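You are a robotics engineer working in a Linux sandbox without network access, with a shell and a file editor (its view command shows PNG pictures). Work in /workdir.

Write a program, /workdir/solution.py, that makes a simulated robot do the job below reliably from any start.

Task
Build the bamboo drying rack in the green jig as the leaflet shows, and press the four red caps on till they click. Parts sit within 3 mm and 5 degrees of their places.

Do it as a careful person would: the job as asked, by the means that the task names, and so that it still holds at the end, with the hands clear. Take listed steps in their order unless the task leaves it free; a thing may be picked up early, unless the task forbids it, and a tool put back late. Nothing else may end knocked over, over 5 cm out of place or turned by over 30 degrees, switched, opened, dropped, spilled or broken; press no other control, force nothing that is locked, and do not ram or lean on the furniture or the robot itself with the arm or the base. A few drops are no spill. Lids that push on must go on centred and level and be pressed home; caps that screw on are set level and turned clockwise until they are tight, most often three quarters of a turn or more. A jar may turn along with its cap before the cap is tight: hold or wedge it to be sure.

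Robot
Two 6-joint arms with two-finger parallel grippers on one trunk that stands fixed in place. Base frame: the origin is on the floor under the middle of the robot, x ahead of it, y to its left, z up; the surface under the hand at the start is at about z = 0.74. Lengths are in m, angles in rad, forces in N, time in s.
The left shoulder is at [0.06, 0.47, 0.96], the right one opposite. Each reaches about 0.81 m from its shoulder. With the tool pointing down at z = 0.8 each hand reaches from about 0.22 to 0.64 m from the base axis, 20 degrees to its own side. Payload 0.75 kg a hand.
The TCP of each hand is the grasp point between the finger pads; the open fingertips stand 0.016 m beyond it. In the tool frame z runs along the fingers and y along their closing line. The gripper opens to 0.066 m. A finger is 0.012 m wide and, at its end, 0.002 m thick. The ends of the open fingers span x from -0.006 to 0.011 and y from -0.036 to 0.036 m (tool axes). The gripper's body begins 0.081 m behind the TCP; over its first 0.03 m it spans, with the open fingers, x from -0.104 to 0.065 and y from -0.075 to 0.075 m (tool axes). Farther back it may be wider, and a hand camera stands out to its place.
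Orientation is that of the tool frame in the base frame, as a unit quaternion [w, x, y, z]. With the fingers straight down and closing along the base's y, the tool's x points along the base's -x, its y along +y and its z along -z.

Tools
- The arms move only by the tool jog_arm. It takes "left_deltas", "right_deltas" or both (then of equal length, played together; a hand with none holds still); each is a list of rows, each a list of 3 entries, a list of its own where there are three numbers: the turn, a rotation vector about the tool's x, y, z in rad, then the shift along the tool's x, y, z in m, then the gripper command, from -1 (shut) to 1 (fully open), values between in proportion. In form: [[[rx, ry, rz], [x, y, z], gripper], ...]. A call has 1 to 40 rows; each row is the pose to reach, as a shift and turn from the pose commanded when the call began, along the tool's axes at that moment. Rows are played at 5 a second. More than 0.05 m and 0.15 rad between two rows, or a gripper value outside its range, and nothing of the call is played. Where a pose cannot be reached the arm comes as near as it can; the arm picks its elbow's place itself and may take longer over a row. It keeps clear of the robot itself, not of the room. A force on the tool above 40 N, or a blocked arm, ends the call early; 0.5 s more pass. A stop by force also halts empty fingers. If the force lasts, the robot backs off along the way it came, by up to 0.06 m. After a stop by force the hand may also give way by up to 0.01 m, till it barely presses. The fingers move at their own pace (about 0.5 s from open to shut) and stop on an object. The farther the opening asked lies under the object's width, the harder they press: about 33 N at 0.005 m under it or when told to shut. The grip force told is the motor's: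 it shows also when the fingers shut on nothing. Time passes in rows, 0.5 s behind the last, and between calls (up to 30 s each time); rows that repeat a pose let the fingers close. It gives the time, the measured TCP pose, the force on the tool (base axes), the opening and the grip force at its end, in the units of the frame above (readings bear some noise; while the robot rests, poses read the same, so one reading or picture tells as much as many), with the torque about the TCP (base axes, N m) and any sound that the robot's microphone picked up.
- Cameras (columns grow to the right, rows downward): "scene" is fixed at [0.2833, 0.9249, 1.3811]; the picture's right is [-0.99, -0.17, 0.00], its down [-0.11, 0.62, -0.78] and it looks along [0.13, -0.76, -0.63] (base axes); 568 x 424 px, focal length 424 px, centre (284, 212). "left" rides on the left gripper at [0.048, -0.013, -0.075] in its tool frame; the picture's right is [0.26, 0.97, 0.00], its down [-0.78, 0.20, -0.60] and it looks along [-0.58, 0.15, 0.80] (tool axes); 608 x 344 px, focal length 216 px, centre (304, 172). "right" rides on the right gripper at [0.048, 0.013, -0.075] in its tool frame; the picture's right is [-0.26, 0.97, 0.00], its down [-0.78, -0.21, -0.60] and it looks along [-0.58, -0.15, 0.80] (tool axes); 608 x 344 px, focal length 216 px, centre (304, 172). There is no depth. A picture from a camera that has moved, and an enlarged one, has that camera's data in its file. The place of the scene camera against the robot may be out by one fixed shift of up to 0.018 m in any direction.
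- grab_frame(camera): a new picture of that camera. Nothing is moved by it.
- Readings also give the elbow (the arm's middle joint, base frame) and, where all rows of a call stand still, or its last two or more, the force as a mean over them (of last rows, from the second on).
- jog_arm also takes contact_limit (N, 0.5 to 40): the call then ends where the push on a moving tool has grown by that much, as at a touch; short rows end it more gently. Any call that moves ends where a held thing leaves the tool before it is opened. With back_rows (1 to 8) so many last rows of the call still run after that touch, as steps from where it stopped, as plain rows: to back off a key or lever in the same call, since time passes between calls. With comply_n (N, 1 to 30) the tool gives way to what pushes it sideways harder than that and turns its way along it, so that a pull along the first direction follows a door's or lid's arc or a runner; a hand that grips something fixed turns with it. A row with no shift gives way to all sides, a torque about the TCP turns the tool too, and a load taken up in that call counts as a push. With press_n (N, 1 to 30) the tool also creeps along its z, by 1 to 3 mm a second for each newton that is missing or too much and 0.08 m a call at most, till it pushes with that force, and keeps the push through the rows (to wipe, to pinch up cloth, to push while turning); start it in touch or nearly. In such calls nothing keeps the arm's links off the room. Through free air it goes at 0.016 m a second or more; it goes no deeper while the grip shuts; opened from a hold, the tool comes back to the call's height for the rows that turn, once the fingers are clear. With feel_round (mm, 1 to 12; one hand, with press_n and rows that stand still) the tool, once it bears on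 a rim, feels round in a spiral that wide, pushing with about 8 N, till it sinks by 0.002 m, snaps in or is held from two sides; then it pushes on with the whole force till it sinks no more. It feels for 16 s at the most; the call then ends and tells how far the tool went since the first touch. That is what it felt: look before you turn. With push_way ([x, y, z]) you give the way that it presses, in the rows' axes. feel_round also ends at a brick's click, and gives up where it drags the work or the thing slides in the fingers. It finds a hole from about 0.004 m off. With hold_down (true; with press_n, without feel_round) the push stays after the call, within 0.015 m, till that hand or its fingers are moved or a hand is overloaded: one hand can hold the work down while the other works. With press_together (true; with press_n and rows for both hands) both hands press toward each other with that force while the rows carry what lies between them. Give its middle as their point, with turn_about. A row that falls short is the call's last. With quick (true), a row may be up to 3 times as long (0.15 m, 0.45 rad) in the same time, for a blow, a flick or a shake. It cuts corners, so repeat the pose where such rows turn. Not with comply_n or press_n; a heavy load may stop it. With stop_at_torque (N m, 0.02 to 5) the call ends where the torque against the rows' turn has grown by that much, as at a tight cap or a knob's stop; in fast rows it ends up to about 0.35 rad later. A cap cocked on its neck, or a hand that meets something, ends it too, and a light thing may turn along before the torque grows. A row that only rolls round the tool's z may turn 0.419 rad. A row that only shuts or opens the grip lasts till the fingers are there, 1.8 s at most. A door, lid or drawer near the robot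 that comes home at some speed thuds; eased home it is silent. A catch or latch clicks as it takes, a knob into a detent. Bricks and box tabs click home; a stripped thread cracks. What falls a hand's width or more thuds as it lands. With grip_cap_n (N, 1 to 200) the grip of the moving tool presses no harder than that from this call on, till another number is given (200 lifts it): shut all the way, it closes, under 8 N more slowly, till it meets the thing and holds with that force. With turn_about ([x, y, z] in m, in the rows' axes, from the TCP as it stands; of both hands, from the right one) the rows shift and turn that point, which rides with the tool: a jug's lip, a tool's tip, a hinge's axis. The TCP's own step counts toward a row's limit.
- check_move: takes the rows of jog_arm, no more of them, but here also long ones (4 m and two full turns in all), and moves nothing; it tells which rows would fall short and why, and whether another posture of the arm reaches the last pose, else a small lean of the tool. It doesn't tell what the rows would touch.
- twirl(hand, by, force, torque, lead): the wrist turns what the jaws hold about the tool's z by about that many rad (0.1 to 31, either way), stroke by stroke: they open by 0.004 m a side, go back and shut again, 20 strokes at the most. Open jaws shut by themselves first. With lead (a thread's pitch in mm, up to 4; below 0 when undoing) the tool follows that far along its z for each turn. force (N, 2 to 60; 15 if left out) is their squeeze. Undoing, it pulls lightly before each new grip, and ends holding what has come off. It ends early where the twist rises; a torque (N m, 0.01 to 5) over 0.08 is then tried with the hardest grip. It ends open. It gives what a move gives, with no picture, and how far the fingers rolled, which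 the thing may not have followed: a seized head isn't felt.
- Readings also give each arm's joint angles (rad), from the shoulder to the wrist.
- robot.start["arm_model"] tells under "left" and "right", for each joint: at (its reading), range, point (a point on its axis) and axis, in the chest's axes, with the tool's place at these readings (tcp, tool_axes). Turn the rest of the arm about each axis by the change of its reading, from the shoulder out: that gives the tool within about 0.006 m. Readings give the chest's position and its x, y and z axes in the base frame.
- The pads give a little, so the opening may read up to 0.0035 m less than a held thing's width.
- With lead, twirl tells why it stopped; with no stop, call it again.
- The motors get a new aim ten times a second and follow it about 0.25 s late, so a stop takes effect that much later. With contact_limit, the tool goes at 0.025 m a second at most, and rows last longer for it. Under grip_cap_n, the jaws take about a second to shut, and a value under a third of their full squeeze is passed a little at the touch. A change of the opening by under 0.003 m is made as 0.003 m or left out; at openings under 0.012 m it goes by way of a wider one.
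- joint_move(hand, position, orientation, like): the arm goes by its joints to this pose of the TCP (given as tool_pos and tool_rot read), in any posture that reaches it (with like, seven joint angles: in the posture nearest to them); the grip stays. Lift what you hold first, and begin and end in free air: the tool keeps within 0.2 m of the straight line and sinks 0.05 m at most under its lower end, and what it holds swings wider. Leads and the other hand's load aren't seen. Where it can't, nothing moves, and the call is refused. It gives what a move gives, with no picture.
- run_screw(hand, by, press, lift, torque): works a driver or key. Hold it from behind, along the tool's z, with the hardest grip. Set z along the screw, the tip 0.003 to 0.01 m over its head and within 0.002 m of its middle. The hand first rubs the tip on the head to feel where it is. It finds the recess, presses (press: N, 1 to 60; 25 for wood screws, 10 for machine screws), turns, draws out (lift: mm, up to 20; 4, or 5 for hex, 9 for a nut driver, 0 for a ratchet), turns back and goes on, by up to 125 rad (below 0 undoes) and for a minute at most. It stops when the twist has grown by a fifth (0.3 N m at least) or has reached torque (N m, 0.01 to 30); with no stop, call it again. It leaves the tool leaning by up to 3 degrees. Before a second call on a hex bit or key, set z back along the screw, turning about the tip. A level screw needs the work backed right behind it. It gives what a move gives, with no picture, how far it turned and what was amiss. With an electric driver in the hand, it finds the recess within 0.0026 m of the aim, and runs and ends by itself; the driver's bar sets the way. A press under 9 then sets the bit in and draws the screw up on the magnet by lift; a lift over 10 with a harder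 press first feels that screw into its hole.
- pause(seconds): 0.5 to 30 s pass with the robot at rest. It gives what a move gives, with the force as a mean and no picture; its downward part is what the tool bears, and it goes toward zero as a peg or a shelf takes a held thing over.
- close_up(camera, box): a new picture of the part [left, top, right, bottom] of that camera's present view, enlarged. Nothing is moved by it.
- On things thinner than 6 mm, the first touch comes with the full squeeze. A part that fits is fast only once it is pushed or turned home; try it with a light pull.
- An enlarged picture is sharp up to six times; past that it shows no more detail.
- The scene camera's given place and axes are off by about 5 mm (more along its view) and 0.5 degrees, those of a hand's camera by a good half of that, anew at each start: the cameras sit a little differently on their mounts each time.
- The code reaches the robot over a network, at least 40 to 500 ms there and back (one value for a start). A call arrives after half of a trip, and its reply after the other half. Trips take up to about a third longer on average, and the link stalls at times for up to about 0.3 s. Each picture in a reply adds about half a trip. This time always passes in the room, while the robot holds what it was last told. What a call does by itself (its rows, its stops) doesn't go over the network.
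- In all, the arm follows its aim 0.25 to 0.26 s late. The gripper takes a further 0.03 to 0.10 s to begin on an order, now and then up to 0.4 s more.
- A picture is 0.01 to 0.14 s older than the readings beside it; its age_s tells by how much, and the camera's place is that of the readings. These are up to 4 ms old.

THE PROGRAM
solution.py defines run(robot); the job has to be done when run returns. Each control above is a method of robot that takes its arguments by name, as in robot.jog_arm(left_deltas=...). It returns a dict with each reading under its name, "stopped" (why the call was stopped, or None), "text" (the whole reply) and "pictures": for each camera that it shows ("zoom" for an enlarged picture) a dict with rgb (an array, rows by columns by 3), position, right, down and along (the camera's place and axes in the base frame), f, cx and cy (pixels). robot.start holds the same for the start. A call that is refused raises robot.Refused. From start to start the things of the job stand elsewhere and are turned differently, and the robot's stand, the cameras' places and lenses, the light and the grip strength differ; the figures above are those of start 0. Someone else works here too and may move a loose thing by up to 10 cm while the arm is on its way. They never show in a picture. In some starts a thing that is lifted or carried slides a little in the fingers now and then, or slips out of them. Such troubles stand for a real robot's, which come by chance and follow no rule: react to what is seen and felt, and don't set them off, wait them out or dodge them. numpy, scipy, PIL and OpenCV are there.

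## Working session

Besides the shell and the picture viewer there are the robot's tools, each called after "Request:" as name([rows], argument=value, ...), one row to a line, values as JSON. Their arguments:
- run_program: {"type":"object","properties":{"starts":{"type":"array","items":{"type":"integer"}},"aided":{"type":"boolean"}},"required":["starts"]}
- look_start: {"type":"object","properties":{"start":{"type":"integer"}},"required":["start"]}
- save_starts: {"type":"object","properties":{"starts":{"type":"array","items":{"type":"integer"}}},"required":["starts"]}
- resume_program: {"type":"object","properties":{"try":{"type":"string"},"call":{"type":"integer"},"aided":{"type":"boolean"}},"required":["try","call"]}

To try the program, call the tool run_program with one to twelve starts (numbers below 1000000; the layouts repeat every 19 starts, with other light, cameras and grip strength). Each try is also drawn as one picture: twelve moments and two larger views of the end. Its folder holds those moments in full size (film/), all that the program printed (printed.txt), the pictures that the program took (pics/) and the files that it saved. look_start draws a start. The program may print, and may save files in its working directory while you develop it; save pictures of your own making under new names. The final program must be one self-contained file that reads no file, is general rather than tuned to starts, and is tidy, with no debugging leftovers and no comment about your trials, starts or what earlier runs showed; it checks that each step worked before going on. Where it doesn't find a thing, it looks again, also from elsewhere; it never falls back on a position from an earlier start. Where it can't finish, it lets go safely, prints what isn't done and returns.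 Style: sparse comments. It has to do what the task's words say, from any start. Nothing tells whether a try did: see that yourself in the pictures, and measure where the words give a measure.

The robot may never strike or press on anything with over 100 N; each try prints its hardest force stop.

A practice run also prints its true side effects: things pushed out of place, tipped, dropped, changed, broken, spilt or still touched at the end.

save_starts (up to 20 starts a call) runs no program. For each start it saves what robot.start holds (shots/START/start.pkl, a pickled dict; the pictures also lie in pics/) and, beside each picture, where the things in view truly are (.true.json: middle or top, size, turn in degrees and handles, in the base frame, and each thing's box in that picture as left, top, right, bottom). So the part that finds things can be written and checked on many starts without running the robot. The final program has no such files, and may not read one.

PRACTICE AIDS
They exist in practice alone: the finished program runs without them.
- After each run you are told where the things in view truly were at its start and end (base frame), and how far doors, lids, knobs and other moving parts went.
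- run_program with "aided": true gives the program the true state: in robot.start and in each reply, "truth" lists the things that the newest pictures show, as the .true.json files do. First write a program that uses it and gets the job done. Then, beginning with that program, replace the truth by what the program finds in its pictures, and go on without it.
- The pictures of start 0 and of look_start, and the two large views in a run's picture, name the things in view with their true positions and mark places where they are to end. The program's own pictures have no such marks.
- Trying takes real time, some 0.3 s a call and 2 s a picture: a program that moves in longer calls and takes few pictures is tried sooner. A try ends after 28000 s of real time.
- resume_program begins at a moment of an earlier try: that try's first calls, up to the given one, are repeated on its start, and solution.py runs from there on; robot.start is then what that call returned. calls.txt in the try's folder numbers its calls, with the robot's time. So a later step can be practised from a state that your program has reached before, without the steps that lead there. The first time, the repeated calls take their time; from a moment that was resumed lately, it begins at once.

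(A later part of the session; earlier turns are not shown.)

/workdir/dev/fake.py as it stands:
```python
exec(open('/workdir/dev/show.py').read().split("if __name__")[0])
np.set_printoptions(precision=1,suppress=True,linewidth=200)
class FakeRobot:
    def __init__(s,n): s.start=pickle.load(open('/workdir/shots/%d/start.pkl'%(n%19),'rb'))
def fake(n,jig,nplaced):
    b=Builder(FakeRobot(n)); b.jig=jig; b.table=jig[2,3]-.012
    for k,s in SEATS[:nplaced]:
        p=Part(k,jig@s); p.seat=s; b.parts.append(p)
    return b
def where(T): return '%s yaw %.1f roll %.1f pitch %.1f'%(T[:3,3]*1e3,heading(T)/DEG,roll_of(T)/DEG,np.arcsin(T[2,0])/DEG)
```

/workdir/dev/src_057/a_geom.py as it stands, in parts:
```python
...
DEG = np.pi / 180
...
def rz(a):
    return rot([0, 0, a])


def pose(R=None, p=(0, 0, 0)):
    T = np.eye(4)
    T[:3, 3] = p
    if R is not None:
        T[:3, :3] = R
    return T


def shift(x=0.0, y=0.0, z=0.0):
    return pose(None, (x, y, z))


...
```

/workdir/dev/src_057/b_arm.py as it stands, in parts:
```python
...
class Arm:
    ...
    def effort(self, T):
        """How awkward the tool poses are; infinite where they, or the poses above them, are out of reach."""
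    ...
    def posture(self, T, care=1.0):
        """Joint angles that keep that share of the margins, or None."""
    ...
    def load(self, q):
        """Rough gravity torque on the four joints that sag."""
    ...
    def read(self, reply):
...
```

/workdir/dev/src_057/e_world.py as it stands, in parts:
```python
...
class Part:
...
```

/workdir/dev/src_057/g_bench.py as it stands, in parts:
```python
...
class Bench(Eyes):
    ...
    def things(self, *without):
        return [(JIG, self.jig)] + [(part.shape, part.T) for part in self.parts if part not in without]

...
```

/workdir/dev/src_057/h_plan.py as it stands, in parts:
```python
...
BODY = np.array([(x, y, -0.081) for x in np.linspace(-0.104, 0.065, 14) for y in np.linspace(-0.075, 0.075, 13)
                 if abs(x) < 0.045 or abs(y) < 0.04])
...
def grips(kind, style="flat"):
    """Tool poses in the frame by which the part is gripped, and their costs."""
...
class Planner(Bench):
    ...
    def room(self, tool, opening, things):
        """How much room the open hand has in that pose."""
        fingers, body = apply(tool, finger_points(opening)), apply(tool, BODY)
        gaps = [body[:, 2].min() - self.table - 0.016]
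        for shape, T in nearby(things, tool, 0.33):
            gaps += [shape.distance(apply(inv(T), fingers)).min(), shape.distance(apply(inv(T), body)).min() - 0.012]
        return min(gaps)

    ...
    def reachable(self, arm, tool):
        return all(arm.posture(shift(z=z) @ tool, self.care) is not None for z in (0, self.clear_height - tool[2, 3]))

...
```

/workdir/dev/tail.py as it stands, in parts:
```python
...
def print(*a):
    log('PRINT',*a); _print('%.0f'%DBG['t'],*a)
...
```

Request:
run_program(starts=[104,2008,2009,2010,2011,2012,2013,2014,2015,2016,2017,2018], aided=true)

```text
start 104: the program ran to its end; ended at 1425 s after 1057 calls; force stops 0; side effects: none; picture: runs/058_start104/film.png
truly, at the start (base frame, m): dowelled foot middle [0.618, 0.14, 0.767], turned 21.0 degrees; notched rail middle [0.494, 0.33, 0.748], turned -1.0 degrees; green cover strip middle [0.435, 0.437, 0.756], turned 0.0 degrees; dowelled foot middle [0.618, -0.098, 0.767], turned 18.0 degrees; notched rail middle [0.453, 0.39, 0.748], turned 3.0 degrees; green cover strip middle [0.436, 0.485, 0.756], turned 4.0 degrees; bamboo slat middle [0.385, -0.09, 0.756], turned -1.0 degrees; bamboo slat middle [0.408, -0.146, 0.756], turned 1.0 degrees; bamboo slat middle [0.408, -0.201, 0.756], turned 1.0 degrees; bamboo slat middle [0.403, -0.254, 0.756], turned 4.0 degrees; bamboo slat middle [0.463, -0.307, 0.756], turned 4.0 degrees; dowel cap middle [0.666, -0.322, 0.749], turned -45.0 degrees; dowel cap middle [0.543, 0.113, 0.749], turned 81.0 degrees; dowel cap middle [0.544, -0.225, 0.749], turned 40.0 degrees; dowel cap middle [0.626, -0.261, 0.749], turned 19.0 degrees; red cracker pack middle [0.36, -0.425, 0.75], turned -2.0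 degrees
truly, at the end (base frame, m): dowelled foot middle [0.409, -0.008, 0.779], turned 90.0 degrees; notched rail middle [0.334, 0.114, 0.778], turned -90.0 degrees; green cover strip middle [0.334, 0.114, 0.79], turned -90.0 degrees; dowelled foot middle [0.409, 0.237, 0.779], turned 90.0 degrees; notched rail middle [0.484, 0.114, 0.778], turned -90.0 degrees; green cover strip middle [0.484, 0.114, 0.79], turned -90.0 degrees; bamboo slat middle [0.409, 0.198, 0.782], turned 0.0 degrees; bamboo slat middle [0.409, 0.157, 0.782], turned 0.0 degrees; bamboo slat middle [0.409, 0.115, 0.782], turned 0.0 degrees; bamboo slat middle [0.41, 0.073, 0.782], turned 180.0 degrees; bamboo slat middle [0.41, 0.03, 0.782], turned 180.0 degrees; dowel cap middle [0.334, -0.008, 0.803], turned 14.0 degrees; dowel cap middle [0.484, 0.237, 0.803], turned 46.0 degrees; dowel cap middle [0.334, 0.237, 0.803], turned 76.0 degrees; dowel cap middle [0.484, -0.008, 0.803], turned 65.0 degrees; yellow cracker pack middle [0.36, -0.515, 0.75], turned 2.0 degrees
truly, parts that move: noodle cracker box inner wall turns from 90 (shut) to 0 (open) degrees: -0 at the start, -0 to -0 on the way, -0 at the end
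1424 The rack is built.
cpu 108

start 2008: the program ran to its end; ended at 1611 s after 1130 calls; force stops 0; side effects: none; picture: runs/058_start2008/film.png
truly, at the start (base frame, m): dowelled foot middle [0.612, 0.151, 0.767], turned -29.0 degrees; notched rail middle [0.414, 0.362, 0.748], turned 4.0 degrees; green cover strip middle [0.436, 0.493, 0.756], turned -1.0 degrees; dowelled foot middle [0.462, -0.304, 0.767], turned 87.0 degrees; notched rail middle [0.405, 0.424, 0.748], turned -2.0 degrees; green cover strip middle [0.507, 0.557, 0.756], turned -8.0 degrees; bamboo slat middle [0.391, -0.036, 0.756], turned -5.0 degrees; bamboo slat middle [0.405, -0.096, 0.756], turned 0.0 degrees; bamboo slat middle [0.42, -0.159, 0.756], turned -2.0 degrees; bamboo slat middle [0.48, -0.204, 0.755], turned 1.0 degrees; bamboo slat middle [0.405, -0.258, 0.756], turned 0.0 degrees; dowel cap middle [0.563, -0.009, 0.749], turned 87.0 degrees; dowel cap middle [0.543, -0.07, 0.749], turned 52.0 degrees; dowel cap middle [0.639, -0.272, 0.749], turned 92.0 degrees; dowel cap middle [0.553, -0.156, 0.749], turned 175.0 degrees; red cracker pack middle [0.36, -0.375, 0.75], turned -2.0 degrees
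truly, at the end (base frame, m): dowelled foot middle [0.409, 0.287, 0.779], turned 90.0 degrees; notched rail middle [0.335, 0.165, 0.778], turned -90.0 degrees; green cover strip middle [0.485, 0.165, 0.79], turned -90.0 degrees; dowelled foot middle [0.409, 0.042, 0.779], turned -90.0 degrees; notched rail middle [0.484, 0.165, 0.778], turned -90.0 degrees; green cover strip middle [0.335, 0.165, 0.79], turned -90.0 degrees; bamboo slat middle [0.408, 0.248, 0.782], turned 0.0 degrees; bamboo slat middle [0.408, 0.206, 0.782], turned 0.0 degrees; bamboo slat middle [0.409, 0.164, 0.782], turned 0.0 degrees; bamboo slat middle [0.41, 0.123, 0.782], turned 0.0 degrees; bamboo slat middle [0.409, 0.081, 0.782], turned -180.0 degrees; dowel cap middle [0.484, 0.287, 0.803], turned 111.0 degrees; dowel cap middle [0.334, 0.287, 0.803], turned 127.0 degrees; dowel cap middle [0.334, 0.042, 0.803], turned 131.0 degrees; yellow cracker pack middle [0.36, -0.465, 0.75], turned 2.0 degrees; red cracker pack middle [0.36, -0.375, 0.75], turned -2.0 degrees
1611 The rack is built.
cpu 140

start 2009: the program ran to its end; ended at 1981 s after 1229 calls; force stops 0; side effects: none; picture: runs/058_start2009/film.png
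truly, at the start (base frame, m): dowelled foot middle [0.601, 0.177, 0.767], turned 8.0 degrees; notched rail middle [0.426, 0.308, 0.748], turned -1.0 degrees; green cover strip middle [0.435, 0.44, 0.756], turned 5.0 degrees; dowelled foot middle [0.596, -0.067, 0.767], turned -1.0 degrees; notched rail middle [0.509, 0.367, 0.748], turned -175.0 degrees; green cover strip middle [0.435, 0.493, 0.756], turned 0.0 degrees; bamboo slat middle [0.405, -0.092, 0.756], turned 0.0 degrees; bamboo slat middle [0.432, -0.154, 0.756], turned -1.0 degrees; bamboo slat middle [0.515, -0.204, 0.753], turned -2.0 degrees; bamboo slat middle [0.383, -0.251, 0.756], turned 2.0 degrees; bamboo slat middle [0.368, -0.34, 0.75], turned 0.0 degrees; dowel cap middle [0.745, -0.265, 0.749], turned 154.0 degrees; dowel cap middle [0.675, -0.294, 0.749], turned -38.0 degrees; dowel cap middle [0.546, 0.016, 0.749], turned -129.0 degrees; dowel cap middle [0.584, -0.247, 0.749], turned -62.0 degrees; red cracker pack middle [0.36, -0.425, 0.75], turned -2.0 degrees
truly, at the end (base frame, m): dowelled foot middle [0.41, -0.008, 0.779], turned 90.0 degrees; notched rail middle [0.335, 0.115, 0.778], turned -90.0 degrees; green cover strip middle [0.334, 0.115, 0.79], turned -90.0 degrees; dowelled foot middle [0.409, 0.237, 0.779], turned 90.0 degrees; notched rail middle [0.484, 0.114, 0.778], turned 90.0 degrees; green cover strip middle [0.484, 0.114, 0.79], turned -90.0 degrees; bamboo slat middle [0.41, 0.198, 0.782], turned 0.0 degrees; bamboo slat middle [0.411, 0.157, 0.782], turned 0.0 degrees; bamboo slat middle [0.41, 0.115, 0.782], turned 0.0 degrees; bamboo slat middle [0.41, 0.073, 0.782], turned -180.0 degrees; bamboo slat middle [0.411, 0.031, 0.782], turned 0.0 degrees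; dowel cap middle [0.484, 0.237, 0.803], turned -89.0 degrees; dowel cap middle [0.334, 0.237, 0.803], turned -10.0 degrees; yellow cracker pack middle [0.36, -0.515, 0.75], turned 2.0 degrees; red cracker pack middle [0.36, -0.425, 0.75], turned -2.0 degrees; noodle cracker box right front ear middle [0.324, -0.666, 0.741], turned to -0.0 degrees (shut 90.0, open 0.0)
truly, parts that move: noodle cracker box right front ear turns from 90 (shut) to 0 (open) degrees: -0 at the start, -0 to -0 on the way, -0 at the end
1980 The rack is built.
cpu 141

start 2010: the program ran to its end; ended at 2404 s after 1592 calls; force stops 0; side effects: none; picture: runs/058_start2010/film.png
truly, at the start (base frame, m): dowelled foot middle [0.603, 0.366, 0.767], turned 162.0 degrees; notched rail middle [0.441, 0.52, 0.748], turned 6.0 degrees; green cover strip middle [0.436, 0.641, 0.756], turned -3.0 degrees; dowelled foot middle [0.607, 0.035, 0.767], turned -5.0 degrees; notched rail middle [0.458, 0.588, 0.748], turned 1.0 degrees; green cover strip middle [0.44, 0.727, 0.75], turned 0.0 degrees; bamboo slat middle [0.398, 0.113, 0.756], turned -5.0 degrees; bamboo slat middle [0.415, 0.051, 0.756], turned 0.0 degrees; bamboo slat middle [0.413, 0.003, 0.756], turned 2.0 degrees; bamboo slat middle [0.408, -0.065, 0.756], turned 2.0 degrees; bamboo slat middle [0.379, -0.125, 0.756], turned -6.0 degrees; dowel cap middle [0.557, 0.132, 0.749], turned 35.0 degrees; dowel cap middle [0.513, -0.167, 0.749], turned 14.0 degrees; dowel cap middle [0.707, 0.145, 0.749], turned 84.0 degrees; dowel cap middle [0.546, 0.054, 0.749], turned -53.0 degrees; rack leaflet middle [0.772, 0.408, 0.873], turned -89.0 degrees
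truly, at the end (base frame, m): dowelled foot middle [0.409, 0.193, 0.779], turned 90.0 degrees; notched rail middle [0.484, 0.315, 0.778], turned -90.0 degrees; green cover strip middle [0.484, 0.315, 0.79], turned 90.0 degrees; dowelled foot middle [0.409, 0.437, 0.779], turned -90.0 degrees; notched rail middle [0.335, 0.315, 0.778], turned -90.0 degrees; green cover strip middle [0.334, 0.315, 0.79], turned -90.0 degrees; bamboo slat middle [0.41, 0.399, 0.782], turned 0.0 degrees; bamboo slat middle [0.409, 0.357, 0.782], turned 0.0 degrees; bamboo slat middle [0.409, 0.315, 0.782], turned 0.0 degrees; bamboo slat middle [0.411, 0.273, 0.782], turned 0.0 degrees; bamboo slat middle [0.41, 0.23, 0.782], turned 0.0 degrees; dowel cap middle [0.484, 0.437, 0.803], turned 69.0 degrees; dowel cap middle [0.513, -0.167, 0.749], turned 14.0 degrees; dowel cap middle [0.707, 0.145, 0.749], turned 84.0 degrees; dowel cap middle [0.334, 0.437, 0.803], turned 32.0 degrees; noodle cracker box right front ear middle [0.324, -0.466, 0.741], turned to -0.0 degrees (shut 90.0, open 0.0)
truly, parts that move: noodle cracker box right front ear turns from 90 (shut) to 0 (open) degrees: -0 at the start, -0 to -0 on the way, -0 at the end; noodle cracker box front wall turns from 90 (shut) to 0 (open) degrees: -0 at the start, -0 to -0 on the way, -0 at the end
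163 Trouble: a cap is out of reach.
984 Trouble: a cover did not go in.
1448 Trouble: a cap is out of reach.
1535 Trouble: a cap is out of reach.
1622 Trouble: a cap is out of reach.
1707 Trouble: a cap is out of reach.
1793 Trouble: a cap is out of reach.
1879 Trouble: a cap is out of reach.
1965 Trouble: a cap is out of reach.
2051 Trouble: a cap is out of reach.
2136 Trouble: a cap is out of reach.
2221 Trouble: a cap is out of reach.
2308 Trouble: a cap is out of reach.
2393 Trouble: a cap is out of reach.
2393 Stopped: a cap could not be seated.
2404 Not in place: cap, cap.
cpu 314

start 2011: the program ran to its end; ended at 1563 s after 992 calls; force stops 0; side effects: none; picture: runs/058_start2011/film.png
truly, at the start (base frame, m): dowelled foot middle [0.565, 0.323, 0.767], turned -168.0 degrees; notched rail middle [0.364, 0.387, 0.748], turned 0.0 degrees; green cover strip middle [0.388, 0.486, 0.756], turned 0.0 degrees; dowelled foot middle [0.542, -0.034, 0.767], turned 2.0 degrees; notched rail middle [0.34, 0.439, 0.748], turned 3.0 degrees; green cover strip middle [0.474, 0.548, 0.756], turned 2.0 degrees; bamboo slat middle [0.374, -0.036, 0.756], turned -6.0 degrees; bamboo slat middle [0.357, -0.087, 0.756], turned 0.0 degrees; bamboo slat middle [0.371, -0.145, 0.756], turned 1.0 degrees; bamboo slat middle [0.346, -0.19, 0.756], turned -2.0 degrees; bamboo slat middle [0.352, -0.275, 0.756], turned -11.0 degrees; dowel cap middle [0.62, -0.026, 0.749], turned 119.0 degrees; dowel cap middle [0.616, -0.156, 0.749], turned -24.0 degrees; dowel cap middle [0.503, -0.185, 0.749], turned 160.0 degrees; dowel cap middle [0.554, -0.21, 0.749], turned -102.0 degrees; noodle cracker box right side middle [0.275, -0.728, 0.741], turned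 to 0.0 degrees (shut 90.0, open 0.0)
truly, at the end (base frame, m): dowelled foot middle [0.361, 0.042, 0.779], turned -90.0 degrees; notched rail middle [0.285, 0.165, 0.778], turned -90.0 degrees; green cover strip middle [0.435, 0.164, 0.79], turned -90.0 degrees; dowelled foot middle [0.359, 0.287, 0.779], turned 90.0 degrees; notched rail middle [0.434, 0.165, 0.778], turned -90.0 degrees; green cover strip middle [0.285, 0.164, 0.79], turned -90.0 degrees; bamboo slat middle [0.36, 0.248, 0.782], turned 0.0 degrees; bamboo slat middle [0.36, 0.207, 0.782], turned 0.0 degrees; bamboo slat middle [0.359, 0.164, 0.782], turned 0.0 degrees; bamboo slat middle [0.36, 0.122, 0.782], turned 0.0 degrees; bamboo slat middle [0.36, 0.081, 0.782], turned 0.0 degrees; dowel cap middle [0.434, 0.287, 0.803], turned -113.0 degrees; dowel cap middle [0.286, 0.042, 0.803], turned 2.0 degrees; dowel cap middle [0.284, 0.287, 0.803], turned -155.0 degrees; dowel cap middle [0.436, 0.042, 0.803], turned -101.0 degrees; yellow cracker pack middle [0.31, -0.465, 0.75], turned 2.0 degrees
truly, parts that move: noodle cracker box right side turns from 90 (shut) to 0 (open) degrees: 0 at the start, 0 to 0 on the way, 0 at the end
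1563 The rack is built.
cpu 110

start 2012: the program ran to its end; ended at 1480 s after 1085 calls; force stops 0; side effects: none; picture: runs/058_start2012/film.png
truly, at the start (base frame, m): dowelled foot middle [0.618, 0.421, 0.767], turned -4.0 degrees; notched rail middle [0.439, 0.5, 0.748], turned -2.0 degrees; green cover strip middle [0.436, 0.643, 0.756], turned 1.0 degrees; dowelled foot middle [0.626, 0.146, 0.767], turned 1.0 degrees; notched rail middle [0.461, 0.576, 0.748], turned -6.0 degrees; green cover strip middle [0.468, 0.703, 0.756], turned 0.0 degrees; bamboo slat middle [0.405, 0.116, 0.756], turned 8.0 degrees; bamboo slat middle [0.414, 0.053, 0.756], turned -6.0 degrees; bamboo slat middle [0.463, -0.003, 0.756], turned 2.0 degrees; bamboo slat middle [0.397, -0.061, 0.756], turned -4.0 degrees; bamboo slat middle [0.385, -0.12, 0.756], turned -1.0 degrees; dowel cap middle [0.535, -0.161, 0.749], turned 58.0 degrees; dowel cap middle [0.596, -0.185, 0.749], turned 82.0 degrees; dowel cap middle [0.596, -0.032, 0.749], turned -26.0 degrees; dowel cap middle [0.554, 0.166, 0.749], turned 157.0 degrees; red cracker pack middle [0.36, -0.225, 0.75], turned -2.0 degrees
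truly, at the end (base frame, m): dowelled foot middle [0.409, 0.192, 0.779], turned 90.0 degrees; notched rail middle [0.484, 0.314, 0.778], turned -90.0 degrees; green cover strip middle [0.485, 0.314, 0.79], turned -90.0 degrees; dowelled foot middle [0.409, 0.437, 0.779], turned -90.0 degrees; notched rail middle [0.334, 0.314, 0.778], turned -90.0 degrees; green cover strip middle [0.333, 0.314, 0.79], turned -90.0 degrees; bamboo slat middle [0.41, 0.398, 0.782], turned 0.0 degrees; bamboo slat middle [0.41, 0.356, 0.782], turned 0.0 degrees; bamboo slat middle [0.41, 0.315, 0.782], turned 0.0 degrees; bamboo slat middle [0.409, 0.273, 0.782], turned 0.0 degrees; bamboo slat middle [0.409, 0.231, 0.782], turned 0.0 degrees; dowel cap middle [0.484, 0.192, 0.803], turned 112.0 degrees; dowel cap middle [0.334, 0.437, 0.803], turned 20.0 degrees; dowel cap middle [0.484, 0.437, 0.803], turned -169.0 degrees; noodle cracker box right front ear middle [0.325, -0.466, 0.741], turned to -0.0 degrees (shut 90.0, open 0.0); noodle cracker box right side middle [0.325, -0.578, 0.741], turned to 0.0 degrees (shut 90.0, open 0.0)
truly, parts that move: noodle cracker box right front ear turns from 90 (shut) to 0 (open) degrees: -0 at the start, -0 to -0 on the way, -0 at the end; noodle cracker box front wall turns from 90 (shut) to 0 (open) degrees: -0 at the start, -0 to -0 on the way, -0 at the end; noodle cracker box right side turns from 90 (shut) to 0 (open) degrees: 0 at the start, 0 to 0 on the way, 0 at the end
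386 Trouble: a rail has been moved.
1480 The rack is built.
cpu 127

start 2013: the program ran to its end; ended at 1785 s after 1263 calls; force stops 0; side effects: none; picture: runs/058_start2013/film.png
truly, at the start (base frame, m): dowelled foot middle [0.679, 0.225, 0.767], turned -9.0 degrees; notched rail middle [0.456, 0.362, 0.748], turned -5.0 degrees; green cover strip middle [0.483, 0.47, 0.756], turned -4.0 degrees; dowelled foot middle [0.609, -0.056, 0.767], turned -4.0 degrees; notched rail middle [0.48, 0.417, 0.748], turned -1.0 degrees; green cover strip middle [0.511, 0.584, 0.744], turned -6.0 degrees; bamboo slat middle [0.439, -0.039, 0.756], turned -6.0 degrees; bamboo slat middle [0.441, -0.092, 0.756], turned 2.0 degrees; bamboo slat middle [0.449, -0.15, 0.756], turned 2.0 degrees; bamboo slat middle [0.479, -0.203, 0.756], turned 0.0 degrees; bamboo slat middle [0.469, -0.267, 0.756], turned 1.0 degrees; dowel cap middle [0.653, 0.089, 0.749], turned 77.0 degrees; dowel cap middle [0.63, -0.321, 0.749], turned -67.0 degrees; dowel cap middle [0.639, -0.372, 0.749], turned -104.0 degrees; dowel cap middle [0.716, -0.19, 0.749], turned -35.0 degrees; red cracker pack middle [0.41, -0.375, 0.75], turned -2.0 degrees
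truly, at the end (base frame, m): dowelled foot middle [0.46, 0.287, 0.779], turned 90.0 degrees; notched rail middle [0.384, 0.164, 0.778], turned -90.0 degrees; green cover strip middle [0.534, 0.164, 0.79], turned -90.0 degrees; dowelled foot middle [0.459, 0.042, 0.779], turned 90.0 degrees; notched rail middle [0.535, 0.164, 0.778], turned -90.0 degrees; green cover strip middle [0.385, 0.164, 0.79], turned -90.0 degrees; bamboo slat middle [0.46, 0.248, 0.782], turned 0.0 degrees; bamboo slat middle [0.46, 0.207, 0.782], turned 0.0 degrees; bamboo slat middle [0.461, 0.164, 0.782], turned 0.0 degrees; bamboo slat middle [0.461, 0.123, 0.782], turned 0.0 degrees; bamboo slat middle [0.461, 0.08, 0.782], turned 0.0 degrees; dowel cap middle [0.535, 0.287, 0.803], turned 53.0 degrees; dowel cap middle [0.534, 0.042, 0.803], turned -23.0 degrees; dowel cap middle [0.385, 0.286, 0.803], turned 72.0 degrees; yellow cracker pack middle [0.41, -0.465, 0.75], turned 2.0 degrees; red cracker pack middle [0.41, -0.375, 0.75], turned -2.0 degrees
1785 The rack is built.
cpu 119

start 2014: the program ran to its end; ended at 1747 s after 1086 calls; force stops 0; side effects: none; picture: runs/058_start2014/film.png
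truly, at the start (base frame, m): dowelled foot middle [0.515, 0.218, 0.767], turned 1.0 degrees; notched rail middle [0.383, 0.369, 0.748], turned -5.0 degrees; green cover strip middle [0.389, 0.441, 0.744], turned 4.0 degrees; dowelled foot middle [0.513, -0.012, 0.767], turned 2.0 degrees; notched rail middle [0.58, 0.332, 0.748], turned -97.0 degrees; green cover strip middle [0.388, 0.553, 0.756], turned -5.0 degrees; bamboo slat middle [0.373, -0.026, 0.756], turned 3.0 degrees; bamboo slat middle [0.378, -0.089, 0.756], turned -2.0 degrees; bamboo slat middle [0.359, -0.16, 0.756], turned 3.0 degrees; bamboo slat middle [0.367, -0.209, 0.756], turned 1.0 degrees; bamboo slat middle [0.355, -0.275, 0.756], turned -5.0 degrees; dowel cap middle [0.587, 0.136, 0.749], turned 10.0 degrees; dowel cap middle [0.504, -0.226, 0.749], turned -56.0 degrees; dowel cap middle [0.59, -0.095, 0.749], turned -69.0 degrees; dowel cap middle [0.606, -0.239, 0.749], turned -107.0 degrees; red cracker pack middle [0.31, -0.375, 0.75], turned -2.0 degrees
truly, at the end (base frame, m): dowelled foot middle [0.359, 0.042, 0.779], turned 90.0 degrees; notched rail middle [0.434, 0.164, 0.778], turned -90.0 degrees; green cover strip middle [0.434, 0.164, 0.79], turned -90.0 degrees; dowelled foot middle [0.359, 0.287, 0.779], turned -90.0 degrees; notched rail middle [0.284, 0.164, 0.778], turned -90.0 degrees; green cover strip middle [0.284, 0.164, 0.79], turned -90.0 degrees; bamboo slat middle [0.36, 0.249, 0.782], turned 0.0 degrees; bamboo slat middle [0.359, 0.207, 0.782], turned 0.0 degrees; bamboo slat middle [0.359, 0.165, 0.782], turned 0.0 degrees; bamboo slat middle [0.359, 0.123, 0.782], turned 0.0 degrees; bamboo slat middle [0.358, 0.081, 0.782], turned 0.0 degrees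; dowel cap middle [0.434, 0.286, 0.803], turned -9.0 degrees; dowel cap middle [0.284, 0.042, 0.803], turned -51.0 degrees; dowel cap middle [0.284, 0.287, 0.803], turned -9.0 degrees; dowel cap middle [0.434, 0.042, 0.803], turned -77.0 degrees; yellow cracker pack middle [0.31, -0.465, 0.75], turned 2.0 degrees
1747 The rack is built.
cpu 137

start 2015: the program ran to its end; ended at 2315 s after 1509 calls; force stops 0; side effects: none; picture: runs/058_start2015/film.png
truly, at the start (base frame, m): dowelled foot middle [0.644, 0.194, 0.767], turned -27.0 degrees; notched rail middle [0.428, 0.322, 0.748], turned -1.0 degrees; green cover strip middle [0.435, 0.437, 0.756], turned 0.0 degrees; dowelled foot middle [0.591, -0.06, 0.767], turned -33.0 degrees; notched rail middle [0.498, 0.378, 0.748], turned 3.0 degrees; green cover strip middle [0.537, 0.509, 0.755], turned -8.0 degrees; bamboo slat middle [0.392, -0.093, 0.756], turned 4.0 degrees; bamboo slat middle [0.405, -0.143, 0.756], turned 1.0 degrees; bamboo slat middle [0.366, -0.195, 0.756], turned -2.0 degrees; bamboo slat middle [0.401, -0.249, 0.756], turned 7.0 degrees; bamboo slat middle [0.405, -0.308, 0.756], turned -1.0 degrees; dowel cap middle [0.527, -0.181, 0.749], turned 7.0 degrees; dowel cap middle [0.583, -0.253, 0.749], turned -42.0 degrees; dowel cap middle [0.55, -0.296, 0.749], turned -140.0 degrees; dowel cap middle [0.643, -0.18, 0.749], turned -42.0 degrees; red cracker pack middle [0.36, -0.425, 0.75], turned -2.0 degrees
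truly, at the end (base frame, m): dowelled foot middle [0.409, 0.238, 0.779], turned 90.0 degrees; notched rail middle [0.334, 0.115, 0.778], turned -90.0 degrees; green cover strip middle [0.483, 0.115, 0.79], turned 90.0 degrees; dowelled foot middle [0.409, -0.007, 0.779], turned -90.0 degrees; notched rail middle [0.484, 0.116, 0.778], turned -90.0 degrees; green cover strip middle [0.334, 0.115, 0.79], turned -90.0 degrees; bamboo slat middle [0.409, 0.199, 0.782], turned 0.0 degrees; bamboo slat middle [0.409, 0.157, 0.782], turned 0.0 degrees; bamboo slat middle [0.409, 0.116, 0.782], turned 0.0 degrees; bamboo slat middle [0.409, 0.074, 0.782], turned -180.0 degrees; bamboo slat middle [0.408, 0.031, 0.782], turned 0.0 degrees; dowel cap middle [0.484, 0.238, 0.803], turned 61.0 degrees; dowel cap middle [0.334, -0.007, 0.803], turned -2.0 degrees; dowel cap middle [0.334, 0.238, 0.803], turned 42.0 degrees; yellow cracker pack middle [0.36, -0.515, 0.75], turned 2.0 degrees; red cracker pack middle [0.36, -0.425, 0.75], turned -2.0 degrees
335 Trouble: a rail has been moved.
510 Trouble: the left arm stopped.
1049 Trouble: a slat has been moved.
1164 Trouble: a slat has been moved.
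1284 Trouble: the right arm stopped.
1403 Trouble: the right arm stopped.
1725 Trouble: the left arm stopped.
2315 The rack is built.
cpu 214

start 2016: the program ran to its end; ended at 1580 s after 1087 calls; force stops 0; side effects: none; picture: runs/058_start2016/film.png
truly, at the start (base frame, m): dowelled foot middle [0.599, 0.233, 0.767], turned 171.0 degrees; notched rail middle [0.468, 0.417, 0.748], turned -5.0 degrees; green cover strip middle [0.435, 0.537, 0.756], turned 0.0 degrees; dowelled foot middle [0.682, -0.181, 0.767], turned 3.0 degrees; notched rail middle [0.409, 0.479, 0.748], turned -4.0 degrees; green cover strip middle [0.436, 0.579, 0.756], turned -1.0 degrees; bamboo slat middle [0.422, 0.024, 0.756], turned -4.0 degrees; bamboo slat middle [0.416, -0.039, 0.756], turned 1.0 degrees; bamboo slat middle [0.385, -0.092, 0.756], turned 2.0 degrees; bamboo slat middle [0.424, -0.153, 0.756], turned 6.0 degrees; bamboo slat middle [0.424, -0.211, 0.756], turned -4.0 degrees; dowel cap middle [0.62, 0.076, 0.749], turned -52.0 degrees; dowel cap middle [0.452, -0.287, 0.749], turned 157.0 degrees; dowel cap middle [0.559, -0.191, 0.749], turned -11.0 degrees; dowel cap middle [0.574, 0.102, 0.749], turned 41.0 degrees; red cracker pack middle [0.36, -0.325, 0.75], turned -2.0 degrees
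truly, at the end (base frame, m): dowelled foot middle [0.41, 0.093, 0.779], turned -90.0 degrees; notched rail middle [0.484, 0.215, 0.778], turned -90.0 degrees; green cover strip middle [0.485, 0.215, 0.79], turned -90.0 degrees; dowelled foot middle [0.409, 0.336, 0.779], turned 90.0 degrees; notched rail middle [0.335, 0.215, 0.778], turned -90.0 degrees; green cover strip middle [0.335, 0.215, 0.79], turned -90.0 degrees; bamboo slat middle [0.408, 0.299, 0.782], turned 0.0 degrees; bamboo slat middle [0.411, 0.257, 0.782], turned 0.0 degrees; bamboo slat middle [0.41, 0.215, 0.782], turned 0.0 degrees; bamboo slat middle [0.41, 0.173, 0.782], turned 0.0 degrees; bamboo slat middle [0.41, 0.131, 0.782], turned 0.0 degrees; dowel cap middle [0.334, 0.336, 0.803], turned 15.0 degrees; dowel cap middle [0.335, 0.092, 0.803], turned 141.0 degrees; dowel cap middle [0.485, 0.093, 0.803], turned 38.0 degrees; dowel cap middle [0.484, 0.337, 0.803], turned 62.0 degrees; yellow cracker pack middle [0.36, -0.415, 0.75], turned 2.0 degrees
226 Trouble: a foot has been moved.
1364 Trouble: a cap has been moved.
1580 The rack is built.
cpu 134

start 2017: the program ran to its end; ended at 1911 s after 1273 calls; force stops 0; side effects: none; picture: runs/058_start2017/film.png
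truly, at the start (base frame, m): dowelled foot middle [0.596, 0.17, 0.767], turned -180.0 degrees; notched rail middle [0.473, 0.316, 0.748], turned -7.0 degrees; green cover strip middle [0.436, 0.432, 0.756], turned 4.0 degrees; dowelled foot middle [0.61, -0.05, 0.767], turned 34.0 degrees; notched rail middle [0.405, 0.378, 0.748], turned 1.0 degrees; green cover strip middle [0.404, 0.532, 0.744], turned 0.0 degrees; bamboo slat middle [0.397, -0.096, 0.756], turned 2.0 degrees; bamboo slat middle [0.405, -0.146, 0.756], turned 0.0 degrees; bamboo slat middle [0.429, -0.201, 0.756], turned -5.0 degrees; bamboo slat middle [0.392, -0.266, 0.756], turned -1.0 degrees; bamboo slat middle [0.405, -0.308, 0.756], turned 0.0 degrees; dowel cap middle [0.533, -0.328, 0.749], turned -180.0 degrees; dowel cap middle [0.327, -0.366, 0.749], turned -70.0 degrees; dowel cap middle [0.571, -0.195, 0.749], turned 135.0 degrees; dowel cap middle [0.427, -0.351, 0.749], turned 99.0 degrees; red cracker pack middle [0.36, -0.425, 0.75], turned -2.0 degrees
truly, at the end (base frame, m): dowelled foot middle [0.41, -0.007, 0.779], turned -90.0 degrees; notched rail middle [0.485, 0.116, 0.778], turned -90.0 degrees; green cover strip middle [0.484, 0.116, 0.79], turned -90.0 degrees; dowelled foot middle [0.409, 0.237, 0.779], turned 90.0 degrees; notched rail middle [0.335, 0.115, 0.778], turned -90.0 degrees; green cover strip middle [0.334, 0.115, 0.79], turned -90.0 degrees; bamboo slat middle [0.41, 0.199, 0.782], turned 0.0 degrees; bamboo slat middle [0.41, 0.158, 0.782], turned 0.0 degrees; bamboo slat middle [0.409, 0.115, 0.782], turned 0.0 degrees; bamboo slat middle [0.409, 0.073, 0.782], turned -180.0 degrees; bamboo slat middle [0.41, 0.032, 0.782], turned 0.0 degrees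; dowel cap middle [0.485, -0.007, 0.803], turned -92.0 degrees; dowel cap middle [0.335, -0.007, 0.803], turned -77.0 degrees; dowel cap middle [0.484, 0.238, 0.803], turned 180.0 degrees; dowel cap middle [0.334, 0.237, 0.803], turned 157.0 degrees; yellow cracker pack middle [0.36, -0.515, 0.75], turned 2.0 degrees
354 Trouble: a foot has been moved.
1911 The rack is built.
cpu 143

start 2018: the program ran to its end; ended at 2122 s after 1342 calls; force stops 0; side effects: none; picture: runs/058_start2018/film.png
truly, at the start (base frame, m): dowelled foot middle [0.622, 0.372, 0.767], turned -3.0 degrees; notched rail middle [0.477, 0.518, 0.748], turned 7.0 degrees; green cover strip middle [0.469, 0.644, 0.756], turned 0.0 degrees; dowelled foot middle [0.602, 0.133, 0.767], turned 6.0 degrees; notched rail middle [0.447, 0.585, 0.748], turned -1.0 degrees; green cover strip middle [0.435, 0.693, 0.756], turned 0.0 degrees; bamboo slat middle [0.397, 0.1, 0.756], turned -1.0 degrees; bamboo slat middle [0.38, 0.057, 0.756], turned 0.0 degrees; bamboo slat middle [0.421, 0.005, 0.756], turned -5.0 degrees; bamboo slat middle [0.387, -0.063, 0.756], turned -2.0 degrees; bamboo slat middle [0.397, -0.124, 0.756], turned 2.0 degrees; dowel cap middle [0.533, 0.082, 0.749], turned -139.0 degrees; dowel cap middle [0.583, -0.139, 0.749], turned -25.0 degrees; dowel cap middle [0.561, 0.295, 0.749], turned -66.0 degrees; dowel cap middle [0.602, -0.017, 0.749], turned 176.0 degrees; red cracker pack middle [0.36, -0.225, 0.75], turned -2.0 degrees
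truly, at the end (base frame, m): dowelled foot middle [0.41, 0.192, 0.779], turned 90.0 degrees; notched rail middle [0.485, 0.315, 0.778], turned -90.0 degrees; green cover strip middle [0.485, 0.314, 0.79], turned -90.0 degrees; dowelled foot middle [0.411, 0.436, 0.779], turned -90.0 degrees; notched rail middle [0.335, 0.314, 0.778], turned -90.0 degrees; green cover strip middle [0.336, 0.314, 0.79], turned -90.0 degrees; bamboo slat middle [0.41, 0.399, 0.782], turned 0.0 degrees; bamboo slat middle [0.41, 0.357, 0.782], turned 0.0 degrees; bamboo slat middle [0.409, 0.314, 0.782], turned -180.0 degrees; bamboo slat middle [0.411, 0.272, 0.782], turned 0.0 degrees; bamboo slat middle [0.41, 0.23, 0.782], turned 0.0 degrees; dowel cap middle [0.336, 0.436, 0.803], turned -148.0 degrees; dowel cap middle [0.583, -0.139, 0.749], turned -25.0 degrees; dowel cap middle [0.486, 0.436, 0.803], turned -27.0 degrees; dowel cap middle [0.661, 0.03, 0.749], turned 176.0 degrees; noodle cracker box right front ear middle [0.324, -0.466, 0.741], turned to -0.0 degrees (shut 90.0, open 0.0)
truly, parts that move: noodle cracker box right front ear turns from 90 (shut) to 0 (open) degrees: -0 at the start, -0 to -0 on the way, -0 at the end
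586 Trouble: the left arm stopped.
1186 Trouble: a cap has been moved.
1273 Trouble: a cap is out of reach.
1356 Trouble: a cap is out of reach.
1440 Trouble: a cap is out of reach.
1525 Trouble: a cap is out of reach.
1608 Trouble: a cap is out of reach.
1692 Trouble: a cap is out of reach.
1776 Trouble: a cap is out of reach.
1860 Trouble: a cap is out of reach.
1944 Trouble: a cap is out of reach.
2027 Trouble: a cap is out of reach.
2111 Trouble: a cap is out of reach.
2111 Stopped: a cap could not be seated.
2122 Not in place: cap, cap.
cpu 285
```

```bash
cd /workdir; cat dev/t_plan.py | cut -c1-240; cat dev/lib.py | cut -c1-200 | head -30; grep -E "WAY|PRINT|confirm cap|adjust" runs/058_start2010/log.txt | sed -n '1,14p' | cut -c1-200;  grep -E "WAY|PRINT|confirm cap|adjust" runs/058_start2018/log.txt | (head -2; tail -12) | cut -c1-200
```

```text
exec(open('/workdir/dev/fake.py').read())
import json,time
def layout(n):
    th={}
    for f in glob.glob('/workdir/shots/%d/pics/*.true.json'%n):
        for t in json.load(open(f))['things']: th[(t['name'],tuple(t['centre']))]=t
    cr=[k[1] for k in th if k[0].startswith('red cracker')]
    c=np.array(cr[0][:2] if cr else (.36,-.425))
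    return pose(None,np.r_[c+[.05,.54],.752]),[truth_pose(t) for t in th.values() if t['name'] in KIND],c
def run_layout(n,rng=None):
    jig,parts,cr=layout(n); b=fake(n,jig,0)
    b.parts=[Part(k,T) for k,T in parts]
    b.bearers={k:[p.T for p in b.loose(k) if p.T[2,3]>b.table+.01] for k in THIN}
    clutter=[p.T for p in b.parts if p.kind in THIN and p.T[2,3]>b.table+.004]
    class C:
        def __init__(s,corner,size,z,cell): s.c=RealChart(corner,size,z,cell); s.corner,s.cell=s.c.corner,cell
        def add(s,v): pass
        def evidence(s,*m):
            P=s.c.points; e=np.ones(P.shape[:2],np.float32)
            for T in clutter:
                L=np.abs(apply(inv(T),P)); e[(np.abs(L[...,0]-.065)<.012)&(L[...,1]<.022)]=-1
            e[(np.abs(P[...,0]-cr[0])<.1)&(P[...,1]<cr[1]+.04)]=-1
            return e
    globals()['Chart']=C; b.look_down=lambda *a,**k:None
    out=[]
    for part in b.loose('cap'):
        if not b.carry(part,part.T,variants('cap',part.T),later=True):
            way=b.detour(part,jig@SEATS[-1][1],0.0)
            out.append('fetch(%.2f,%.2f)'%tuple(part.T[:2,3])+('FAIL' if way is None else '%s%.0f'%(way.arm.hand[0],np.arccos(-way.grip[2,2])/DEG)))
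            if way: part.T=way.end; out.append('>(%.3f,%.3f)'%tuple(way.end[:2,3]))
    for kind,seat in SEATS:
        if not b.loose(kind): continue
        target=b.target(kind,seat); s=kind[:2]+':'
        for hop in range(4):
            way,part=b.choose(kind,target)
            if rng is not None and hop==0:
                for _ in range(20):
                    a=rng.uniform(0,6.3); T=shift(*rng.uniform(.03,.1)*np.array([np.cos(a),np.sin(a)]))@part.T; T[2,3]=b.table
                    if b.vacant(part,T,.01) and min(norm(T[:2,3]-r.shoulder[:2]) for r in b.arms.values())<.72: part.T=T; break
                way=b.direct(part,target)
            direct=way is not None
            way=way or b.detour(part,target,0.0)
            if way is None: s+='FAIL(%.2f,%.2f,%.0f)'%(*part.T[:2,3],heading(part.T)/DEG); part.T=target; break
            lean=np.arccos(-way.grip[2,2])/DEG
            s+=way.arm.hand[0]+('%.0f'%lean if lean>22 else '')+('d' if kind=='foot' and abs(way.grip[0,3])>.06 else '')+('!%.0f'%way.cost if way.cost>8 else '')
            part.T=way.end; s+='' if direct or not os.environ.get('V') else '>(%.2f,%.2f,%.0f)'%(*way.end[:2,3],heading(way.end)/DEG)
            if direct: break
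        else: s+='LOOP'; part.T=target
        part.seat=seat
        if len(s)>4 and (kind!='slat' or s not in('sl:rl',)) and s!='ca:rl': out.append(s)
    return ' '.join(out)
RealChart=Chart
rng=np.random.default_rng(int(sys.argv[1])) if int(sys.argv[1]) else None
for n in map(int,sys.argv[2:]):
    t=time.time(); print(n,run_layout(n,rng),'[%.0fs]'%(time.time()-t),flush=True)
import pickle,glob,sys,os
import numpy as np
np.set_printoptions(precision=4,suppress=True,linewidth=200)
def trace(*a): pass
_src=''.join(open(f).read() for f in sorted(glob.glob('/workdir/dev/src/*.py')))
exec(compile(_src,'src','exec'))
def load_views(path):
    d=pickle.load(open(path+'/views.pkl','rb'))
    vs=[]
    for v in d['views']:
        w=View.__new__(View); w.__dict__.update(v); w.arm=None; w.size=np.array(w.rgb.shape[1::-1]); vs.append(w)
    d['views']=vs
    return d
KIND={'dowelled foot':'foot','notched rail':'rail','green cover strip':'cover','bamboo slat':'slat','dowel cap':'cap'}
def truth_pose(t):
    k=KIND[t['name']]; h={'foot':.054}.get(k,SHAPES[k].height)
    return k,pose(rz((t['yaw']+(90 if k=='foot' else 0))*DEG),np.array(t['centre'])-[0,0,h/2])
def save(ims,name='a',cols=3,scale=1):
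    H=max(i.shape[0] for i in ims);W=max(i.shape[1] for i in ims)
    rows=(len(ims)+cols-1)//cols
    o=np.zeros((rows*H,min(cols,len(ims))*W,3),np.uint8)
    for j,i in enumerate(ims): o[j//cols*H:j//cols*H+i.shape[0],j%cols*W:j%cols*W+i.shape[1]]=i
    if scale!=1: o=cv2.resize(o,None,fx=scale,fy=scale,interpolation=cv2.INTER_AREA if scale<1 else cv2.INTER_LINEAR)
    cv2.imwrite('/workdir/pics/%s.png'%name,o[...,::-1])
class FakeArm: pass
def add_tint(d):
    for h in HANDS:
        a=FakeArm(); a.hand=h; cs=[]
        for v in d['views'][:d['n0']]:
            if v.hand==h:
  85.0 #52 adjust 24 cost 109 [417.4 306.8 750.8] yaw -0.9 roll 0.0 pitch 0.0 [-0.1 -0.2  0.2  3.7 -3.4  2.3] [-1.4 -0.1  0.3  0.1  2.8  2.2]
  85.0 #52 adjust 24 cost 97 [417.4 306.8 750.7] yaw -0.9 roll 0.0 pitch 0.0 [-0.1 -0.2  0.2  3.7 -3.4  2.3] [-1.4  0.   0.2  0.   2.8  2.2]
 137.2 #81 confirm cap fit 85 [547.3  42.8 738.5] yaw 17.8 roll 0.0 pitch 0.0 share 1.00 shown 1.00 colour 0.97
 137.2 #81 confirm cap fit 86 [560.1 120.3 738.5] yaw -2.8 roll 0.0 pitch 0.0 share 0.96 shown 1.00 colour 0.96
 137.2 #81 confirm cap fit 87 [ 510.7 -177.7  738.6] yaw -7.4 roll -0.0 pitch 0.0 share 0.99 shown 1.00 colour 0.96
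 137.2 #81 confirm cap fit 88 [711.8 129.7 738.8] yaw 5.0 roll 0.0 pitch 0.0 share 0.97 shown 1.00 colour 0.95
 152.9 #85 confirm cap fit 89 [712.9 129.6 737.1] yaw 8.3 roll 0.0 pitch 0.0 share 1.00 shown 1.00 colour 0.94
 162.6 #93 PRINT Trouble: a cap is out of reach.
 180.6 #97 WAY direct foot [612.7 352.8 738.2] yaw 71.5 roll -2.3 pitch 0.8 left cost 1.0 lean 5 at [ 1.9  0.  19.6] open 0.044 -> [415.5 184.8 750.7] yaw -0.9 roll 0.0 pitch 0.0
 236.1 #140 WAY relay foot [609.5  21.8 736.7] yaw 84.0 roll 2.4 pitch -0.2 left cost 2.3 lean 35 at [75.3  1.  41.7] open 0.044 -> [417.  281.8 750.7] yaw 29.1 roll 0.0 pitch 0.0
 281.5 #176 WAY direct foot [411.8 282.1 749.7] yaw 29.6 roll -0.1 pitch -0.1 left cost 0.0 lean 0 at [ 3.  0. 19.] open 0.044 -> [419.3 428.8 750.7] yaw -0.9 roll 0.0 pitch 0.0
 339.5 #220 WAY direct rail [452.3 510.6 740.1] yaw 5.1 roll -0.0 pitch 0.1 left cost 0.1 lean 0 at [24.  0. 19.] open 0.044 -> [492.7 305.  768.7] yaw -90.8 roll 0.0 pitch 0.0
 409.8 #271 WAY direct rail [470.7 578.4 740.7] yaw 0.6 roll -0.0 pitch 0.1 left cost 0.0 lean 0 at [24.  0. 19.] open 0.044 -> [342.2 307.8 768.7] yaw -90.9 roll 0.0 pitch 0.0
 480.6 #324 WAY direct slat [402.2 104.9 749.4] yaw -5.6 roll -0.0 pitch -0.0 left cost 0.0 lean 0 at [ 3.  0. 17.] open 0.044 -> [418.4 389.7 776.7] yaw -0.6 roll 0.0 pitch 0.0
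  88.0 #52 adjust 24 cost 85 [410.7 311.4 750.5] yaw 0.1 roll 0.0 pitch 0.0 [-1.1 -0.   0.2  3.7 -0.5  1.9] [ 0.4 -0.1 -0.1 -2.2  0.6  1.1]
  88.0 #52 adjust 24 cost 79 [410.9 311.6 750.7] yaw 0.1 roll 0.0 pitch 0.0 [-1.1  0.   0.1  3.7 -0.5  1.8] [ 0.5 -0.1 -0.  -2.2  0.5  1.2]
2005.2 #1283 confirm cap fit 723 [482.5 190.2 801.9] yaw 31.6 roll 90.0 pitch -0.0 share 0.11 shown 1.00 colour 0.00
2005.2 #1283 confirm cap fit 726 [ 582.3 -142.3  740.5] yaw -5.8 roll -0.0 pitch 0.0 share 1.00 shown 1.00 colour 0.96
2005.2 #1283 confirm cap fit 727 [664.6  25.4 737.6] yaw 45.8 roll 0.0 pitch 0.1 share 1.00 shown 1.00 colour 0.94
2016.6 #1287 confirm cap fit 728 [663.2  25.4 737.5] yaw 46.7 roll -0.0 pitch 0.1 share 1.00 shown 1.00 colour 0.95
2027.4 #1295 PRINT Trouble: a cap is out of reach.
2088.7 #1329 confirm cap fit 743 [483.2 176.9 802.4] yaw 88.7 roll 90.0 pitch -0.0 share 0.11 shown 1.00 colour 0.00
2088.7 #1329 confirm cap fit 745 [ 582.2 -142.2  740.6] yaw -7.2 roll -0.0 pitch 0.0 share 0.99 shown 1.00 colour 0.95
2088.7 #1329 confirm cap fit 746 [664.5  25.4 737.5] yaw 45.4 roll 0.0 pitch 0.1 share 1.00 shown 1.00 colour 0.95
2099.9 #1333 confirm cap fit 747 [663.   25.3 737.5] yaw 50.1 roll -0.0 pitch 0.1 share 1.00 shown 1.00 colour 0.95
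2110.6 #1341 PRINT Trouble: a cap is out of reach.
2110.6 #1341 PRINT Stopped: a cap could not be seated.
2121.7 #1342 PRINT Not in place: cap, cap.
```

```bash
cd /workdir && cat dev/fake.py | cut -c1-220; grep -n "FINGER_HULLS\|^TIP" -A4 dev/src/c_shapes.py dev/src/a_geom.py dev/src/d_colour.py dev/src/e_vision.py | head -50; python - <<'E'
import pickle
s=pickle.load(open('/workdir/shots/0/start.pkl','rb'))
import numpy as np
m=s['arm_model']['left']
for k,v in m.items(): print(k,np.round(v,3).tolist() if not isinstance(v,str) else v)
E
```

```text
exec(open('/workdir/dev/show.py').read().split("if __name__")[0])
np.set_printoptions(precision=1,suppress=True,linewidth=200)
class FakeRobot:
    def __init__(s,n): s.start=pickle.load(open('/workdir/shots/%d/start.pkl'%(n%19),'rb'))
def fake(n,jig,nplaced):
    b=Builder(FakeRobot(n)); b.jig=jig; b.table=jig[2,3]-.012
    for k,s in SEATS[:nplaced]:
        p=Part(k,jig@s); p.seat=s; b.parts.append(p)
    return b
def where(T): return '%s yaw %.1f roll %.1f pitch %.1f'%(T[:3,3]*1e3,heading(T)/DEG,roll_of(T)/DEG,np.arcsin(T[2,0])/DEG)
dev/src/c_shapes.py:162:TIP = np.array([0.003, 0, 0.016])
dev/src/c_shapes.py:163:FINGER_HULLS = [np.array(hull) * MM for hull in (
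dev/src/c_shapes.py-164-    [(3 + s * x, y, z) for s in (-1, 1) for x, y, z in ((5, 0, 16), (5, 2.5, 16), (14, 22, -24), (19, 1, -50))],
dev/src/c_shapes.py-165-    [(x, y, z) for y in (2, 34) for x, z in ((-19, -48), (-22, -62), (14, -24), (21, -30), (26, -42), (24, -62))])]
dev/src/c_shapes.py:166:TIP_EDGES = np.array([((-5.7, 0, -4), (-1.2, 0, 16)), ((-1.2, 0, 16), (8.3, 0, 16)),
dev/src/c_shapes.py-167-                      ((8.3, 2, 16), (12.1, 11.6, -4))]) * MM
dev/src/c_shapes.py-168-
--
dev/src/e_vision.py:15:        for hull in FINGER_HULLS:
dev/src/e_vision.py-16-            X = apply(inv(lens), (hull + [0, gap / 2, 0]) * [1, side, 1])
dev/src/e_vision.py-17-            outline = cv2.convexHull((f * X[:, :2] / np.maximum(X[:, 2:], 1e-3) + centre).astype(np.int32))
dev/src/e_vision.py-18-            cv2.fillConvexPoly(free, outline, 0)
dev/src/e_vision.py-19-            cv2.polylines(free, [outline], True, 0, int(2 + f / 70))
at [0.891, 0.209, 0.0, 1.336, 0.0, 1.614, 0.888]
range [[-3.054, 3.054], [-1.815, 1.222], [0.0, 0.0], [0.035, 3.107], [-3.054, 3.054], [-1.833, 2.199], [-3.054, 3.054]]
point [[0.06, 0.47, -0.048], [0.06, 0.47, 0.0], [0.06, 0.47, 0.0], [0.136, 0.376, 0.281], [0.261, 0.221, 0.286], [0.324, 0.143, 0.289], [0.323, 0.144, 0.184]]
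axis [[0.0, 0.0, -1.0], [0.778, 0.629, 0.0], [0.0, 0.0, 0.0], [0.778, 0.629, 0.0], [-0.628, 0.778, -0.026], [0.778, 0.629, -0.0], [0.011, -0.013, 1.0]]Traceback (most recent call last):
  File "<stdin>", line 5, in <module>
    return _wrapfunc(a, 'round', decimals=decimals, out=out)
    return _wrapit(obj, method, *args, **kwds)
    result = getattr(arr, method)(*args, **kwds)
numpy._core._exceptions._UFuncOutputCastingError: Cannot cast ufunc 'multiply' output from dtype('float64') to dtype('bool') with casting rule 'same_kind'
```

```bash
cd /workdir && cat > dev/t_far.py <<'E'
# why is a far cap out of reach?
exec(open('/workdir/dev/fake.py').read())
def why(b,part):
    G,costs=grips('cap'); things=b.things(part); out=[]
    above=(G[:,2,:3]@BODY.T).min(1)+G[:,2,3]>0.015
    lean=np.round(np.arccos(-G[:,2,2])/DEG)
    for arm in b.arms.values():
        e=arm.effort(part.T@G)
        for L in np.unique(lean[np.isfinite(e)]):
            I=np.where((lean==L)&np.isfinite(e))[0]
            out.append('%s %d: n%d above%d reach%d reach.2 %d room %.0f eff %.1f'%(arm.hand,L,len(I),above[I].sum(),sum(b.reachable(arm,part.T@G[i]) for i in I),sum(all(arm.posture(shift(z=z)@part.T@G[i],.2) is not None for z in (0,b.clear_height-(part.T@G[i])[2,3])) for i in I),1e3*max(b.room(part.T@G[i],.033,things) for i in I),e[I].min()))
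    return out
if __name__=='__main__':
  for n,jig,cal,p in ((15,pose(rz(-.9*DEG),(.4174,.3068,.7507)),[-0.1,-0.2,0.2,3.7,-3.4,2.3],(.7129,.1296,.7371)),(4,pose(None,(.4109,.3116,.7507)),[-1.1,0,.1,3.7,-.5,1.8],(.663,.0254,.7375))):
    b=fake(n,jig,11); b.arms['left'].cal[:6]=np.array(cal)*DEG
    part=Part('cap',pose(None,p)); b.parts.append(part); print(b.arms['left'].span,b.arms['left'].wrist)
    print('\n'.join(why(b,part)))
E
python dev/t_far.py
```

```text
0.605877050104113 [-0.   0.  -0.2]
left 50: n6 above6 reach0 reach.2 0 room 10 eff 1.4
left 55: n3 above3 reach0 reach.2 1 room 0 eff 2.2
0.6058290466190909 [-0.  -0.  -0.2]
left 55: n2 above2 reach0 reach.2 0 room 1 eff 2.4
```

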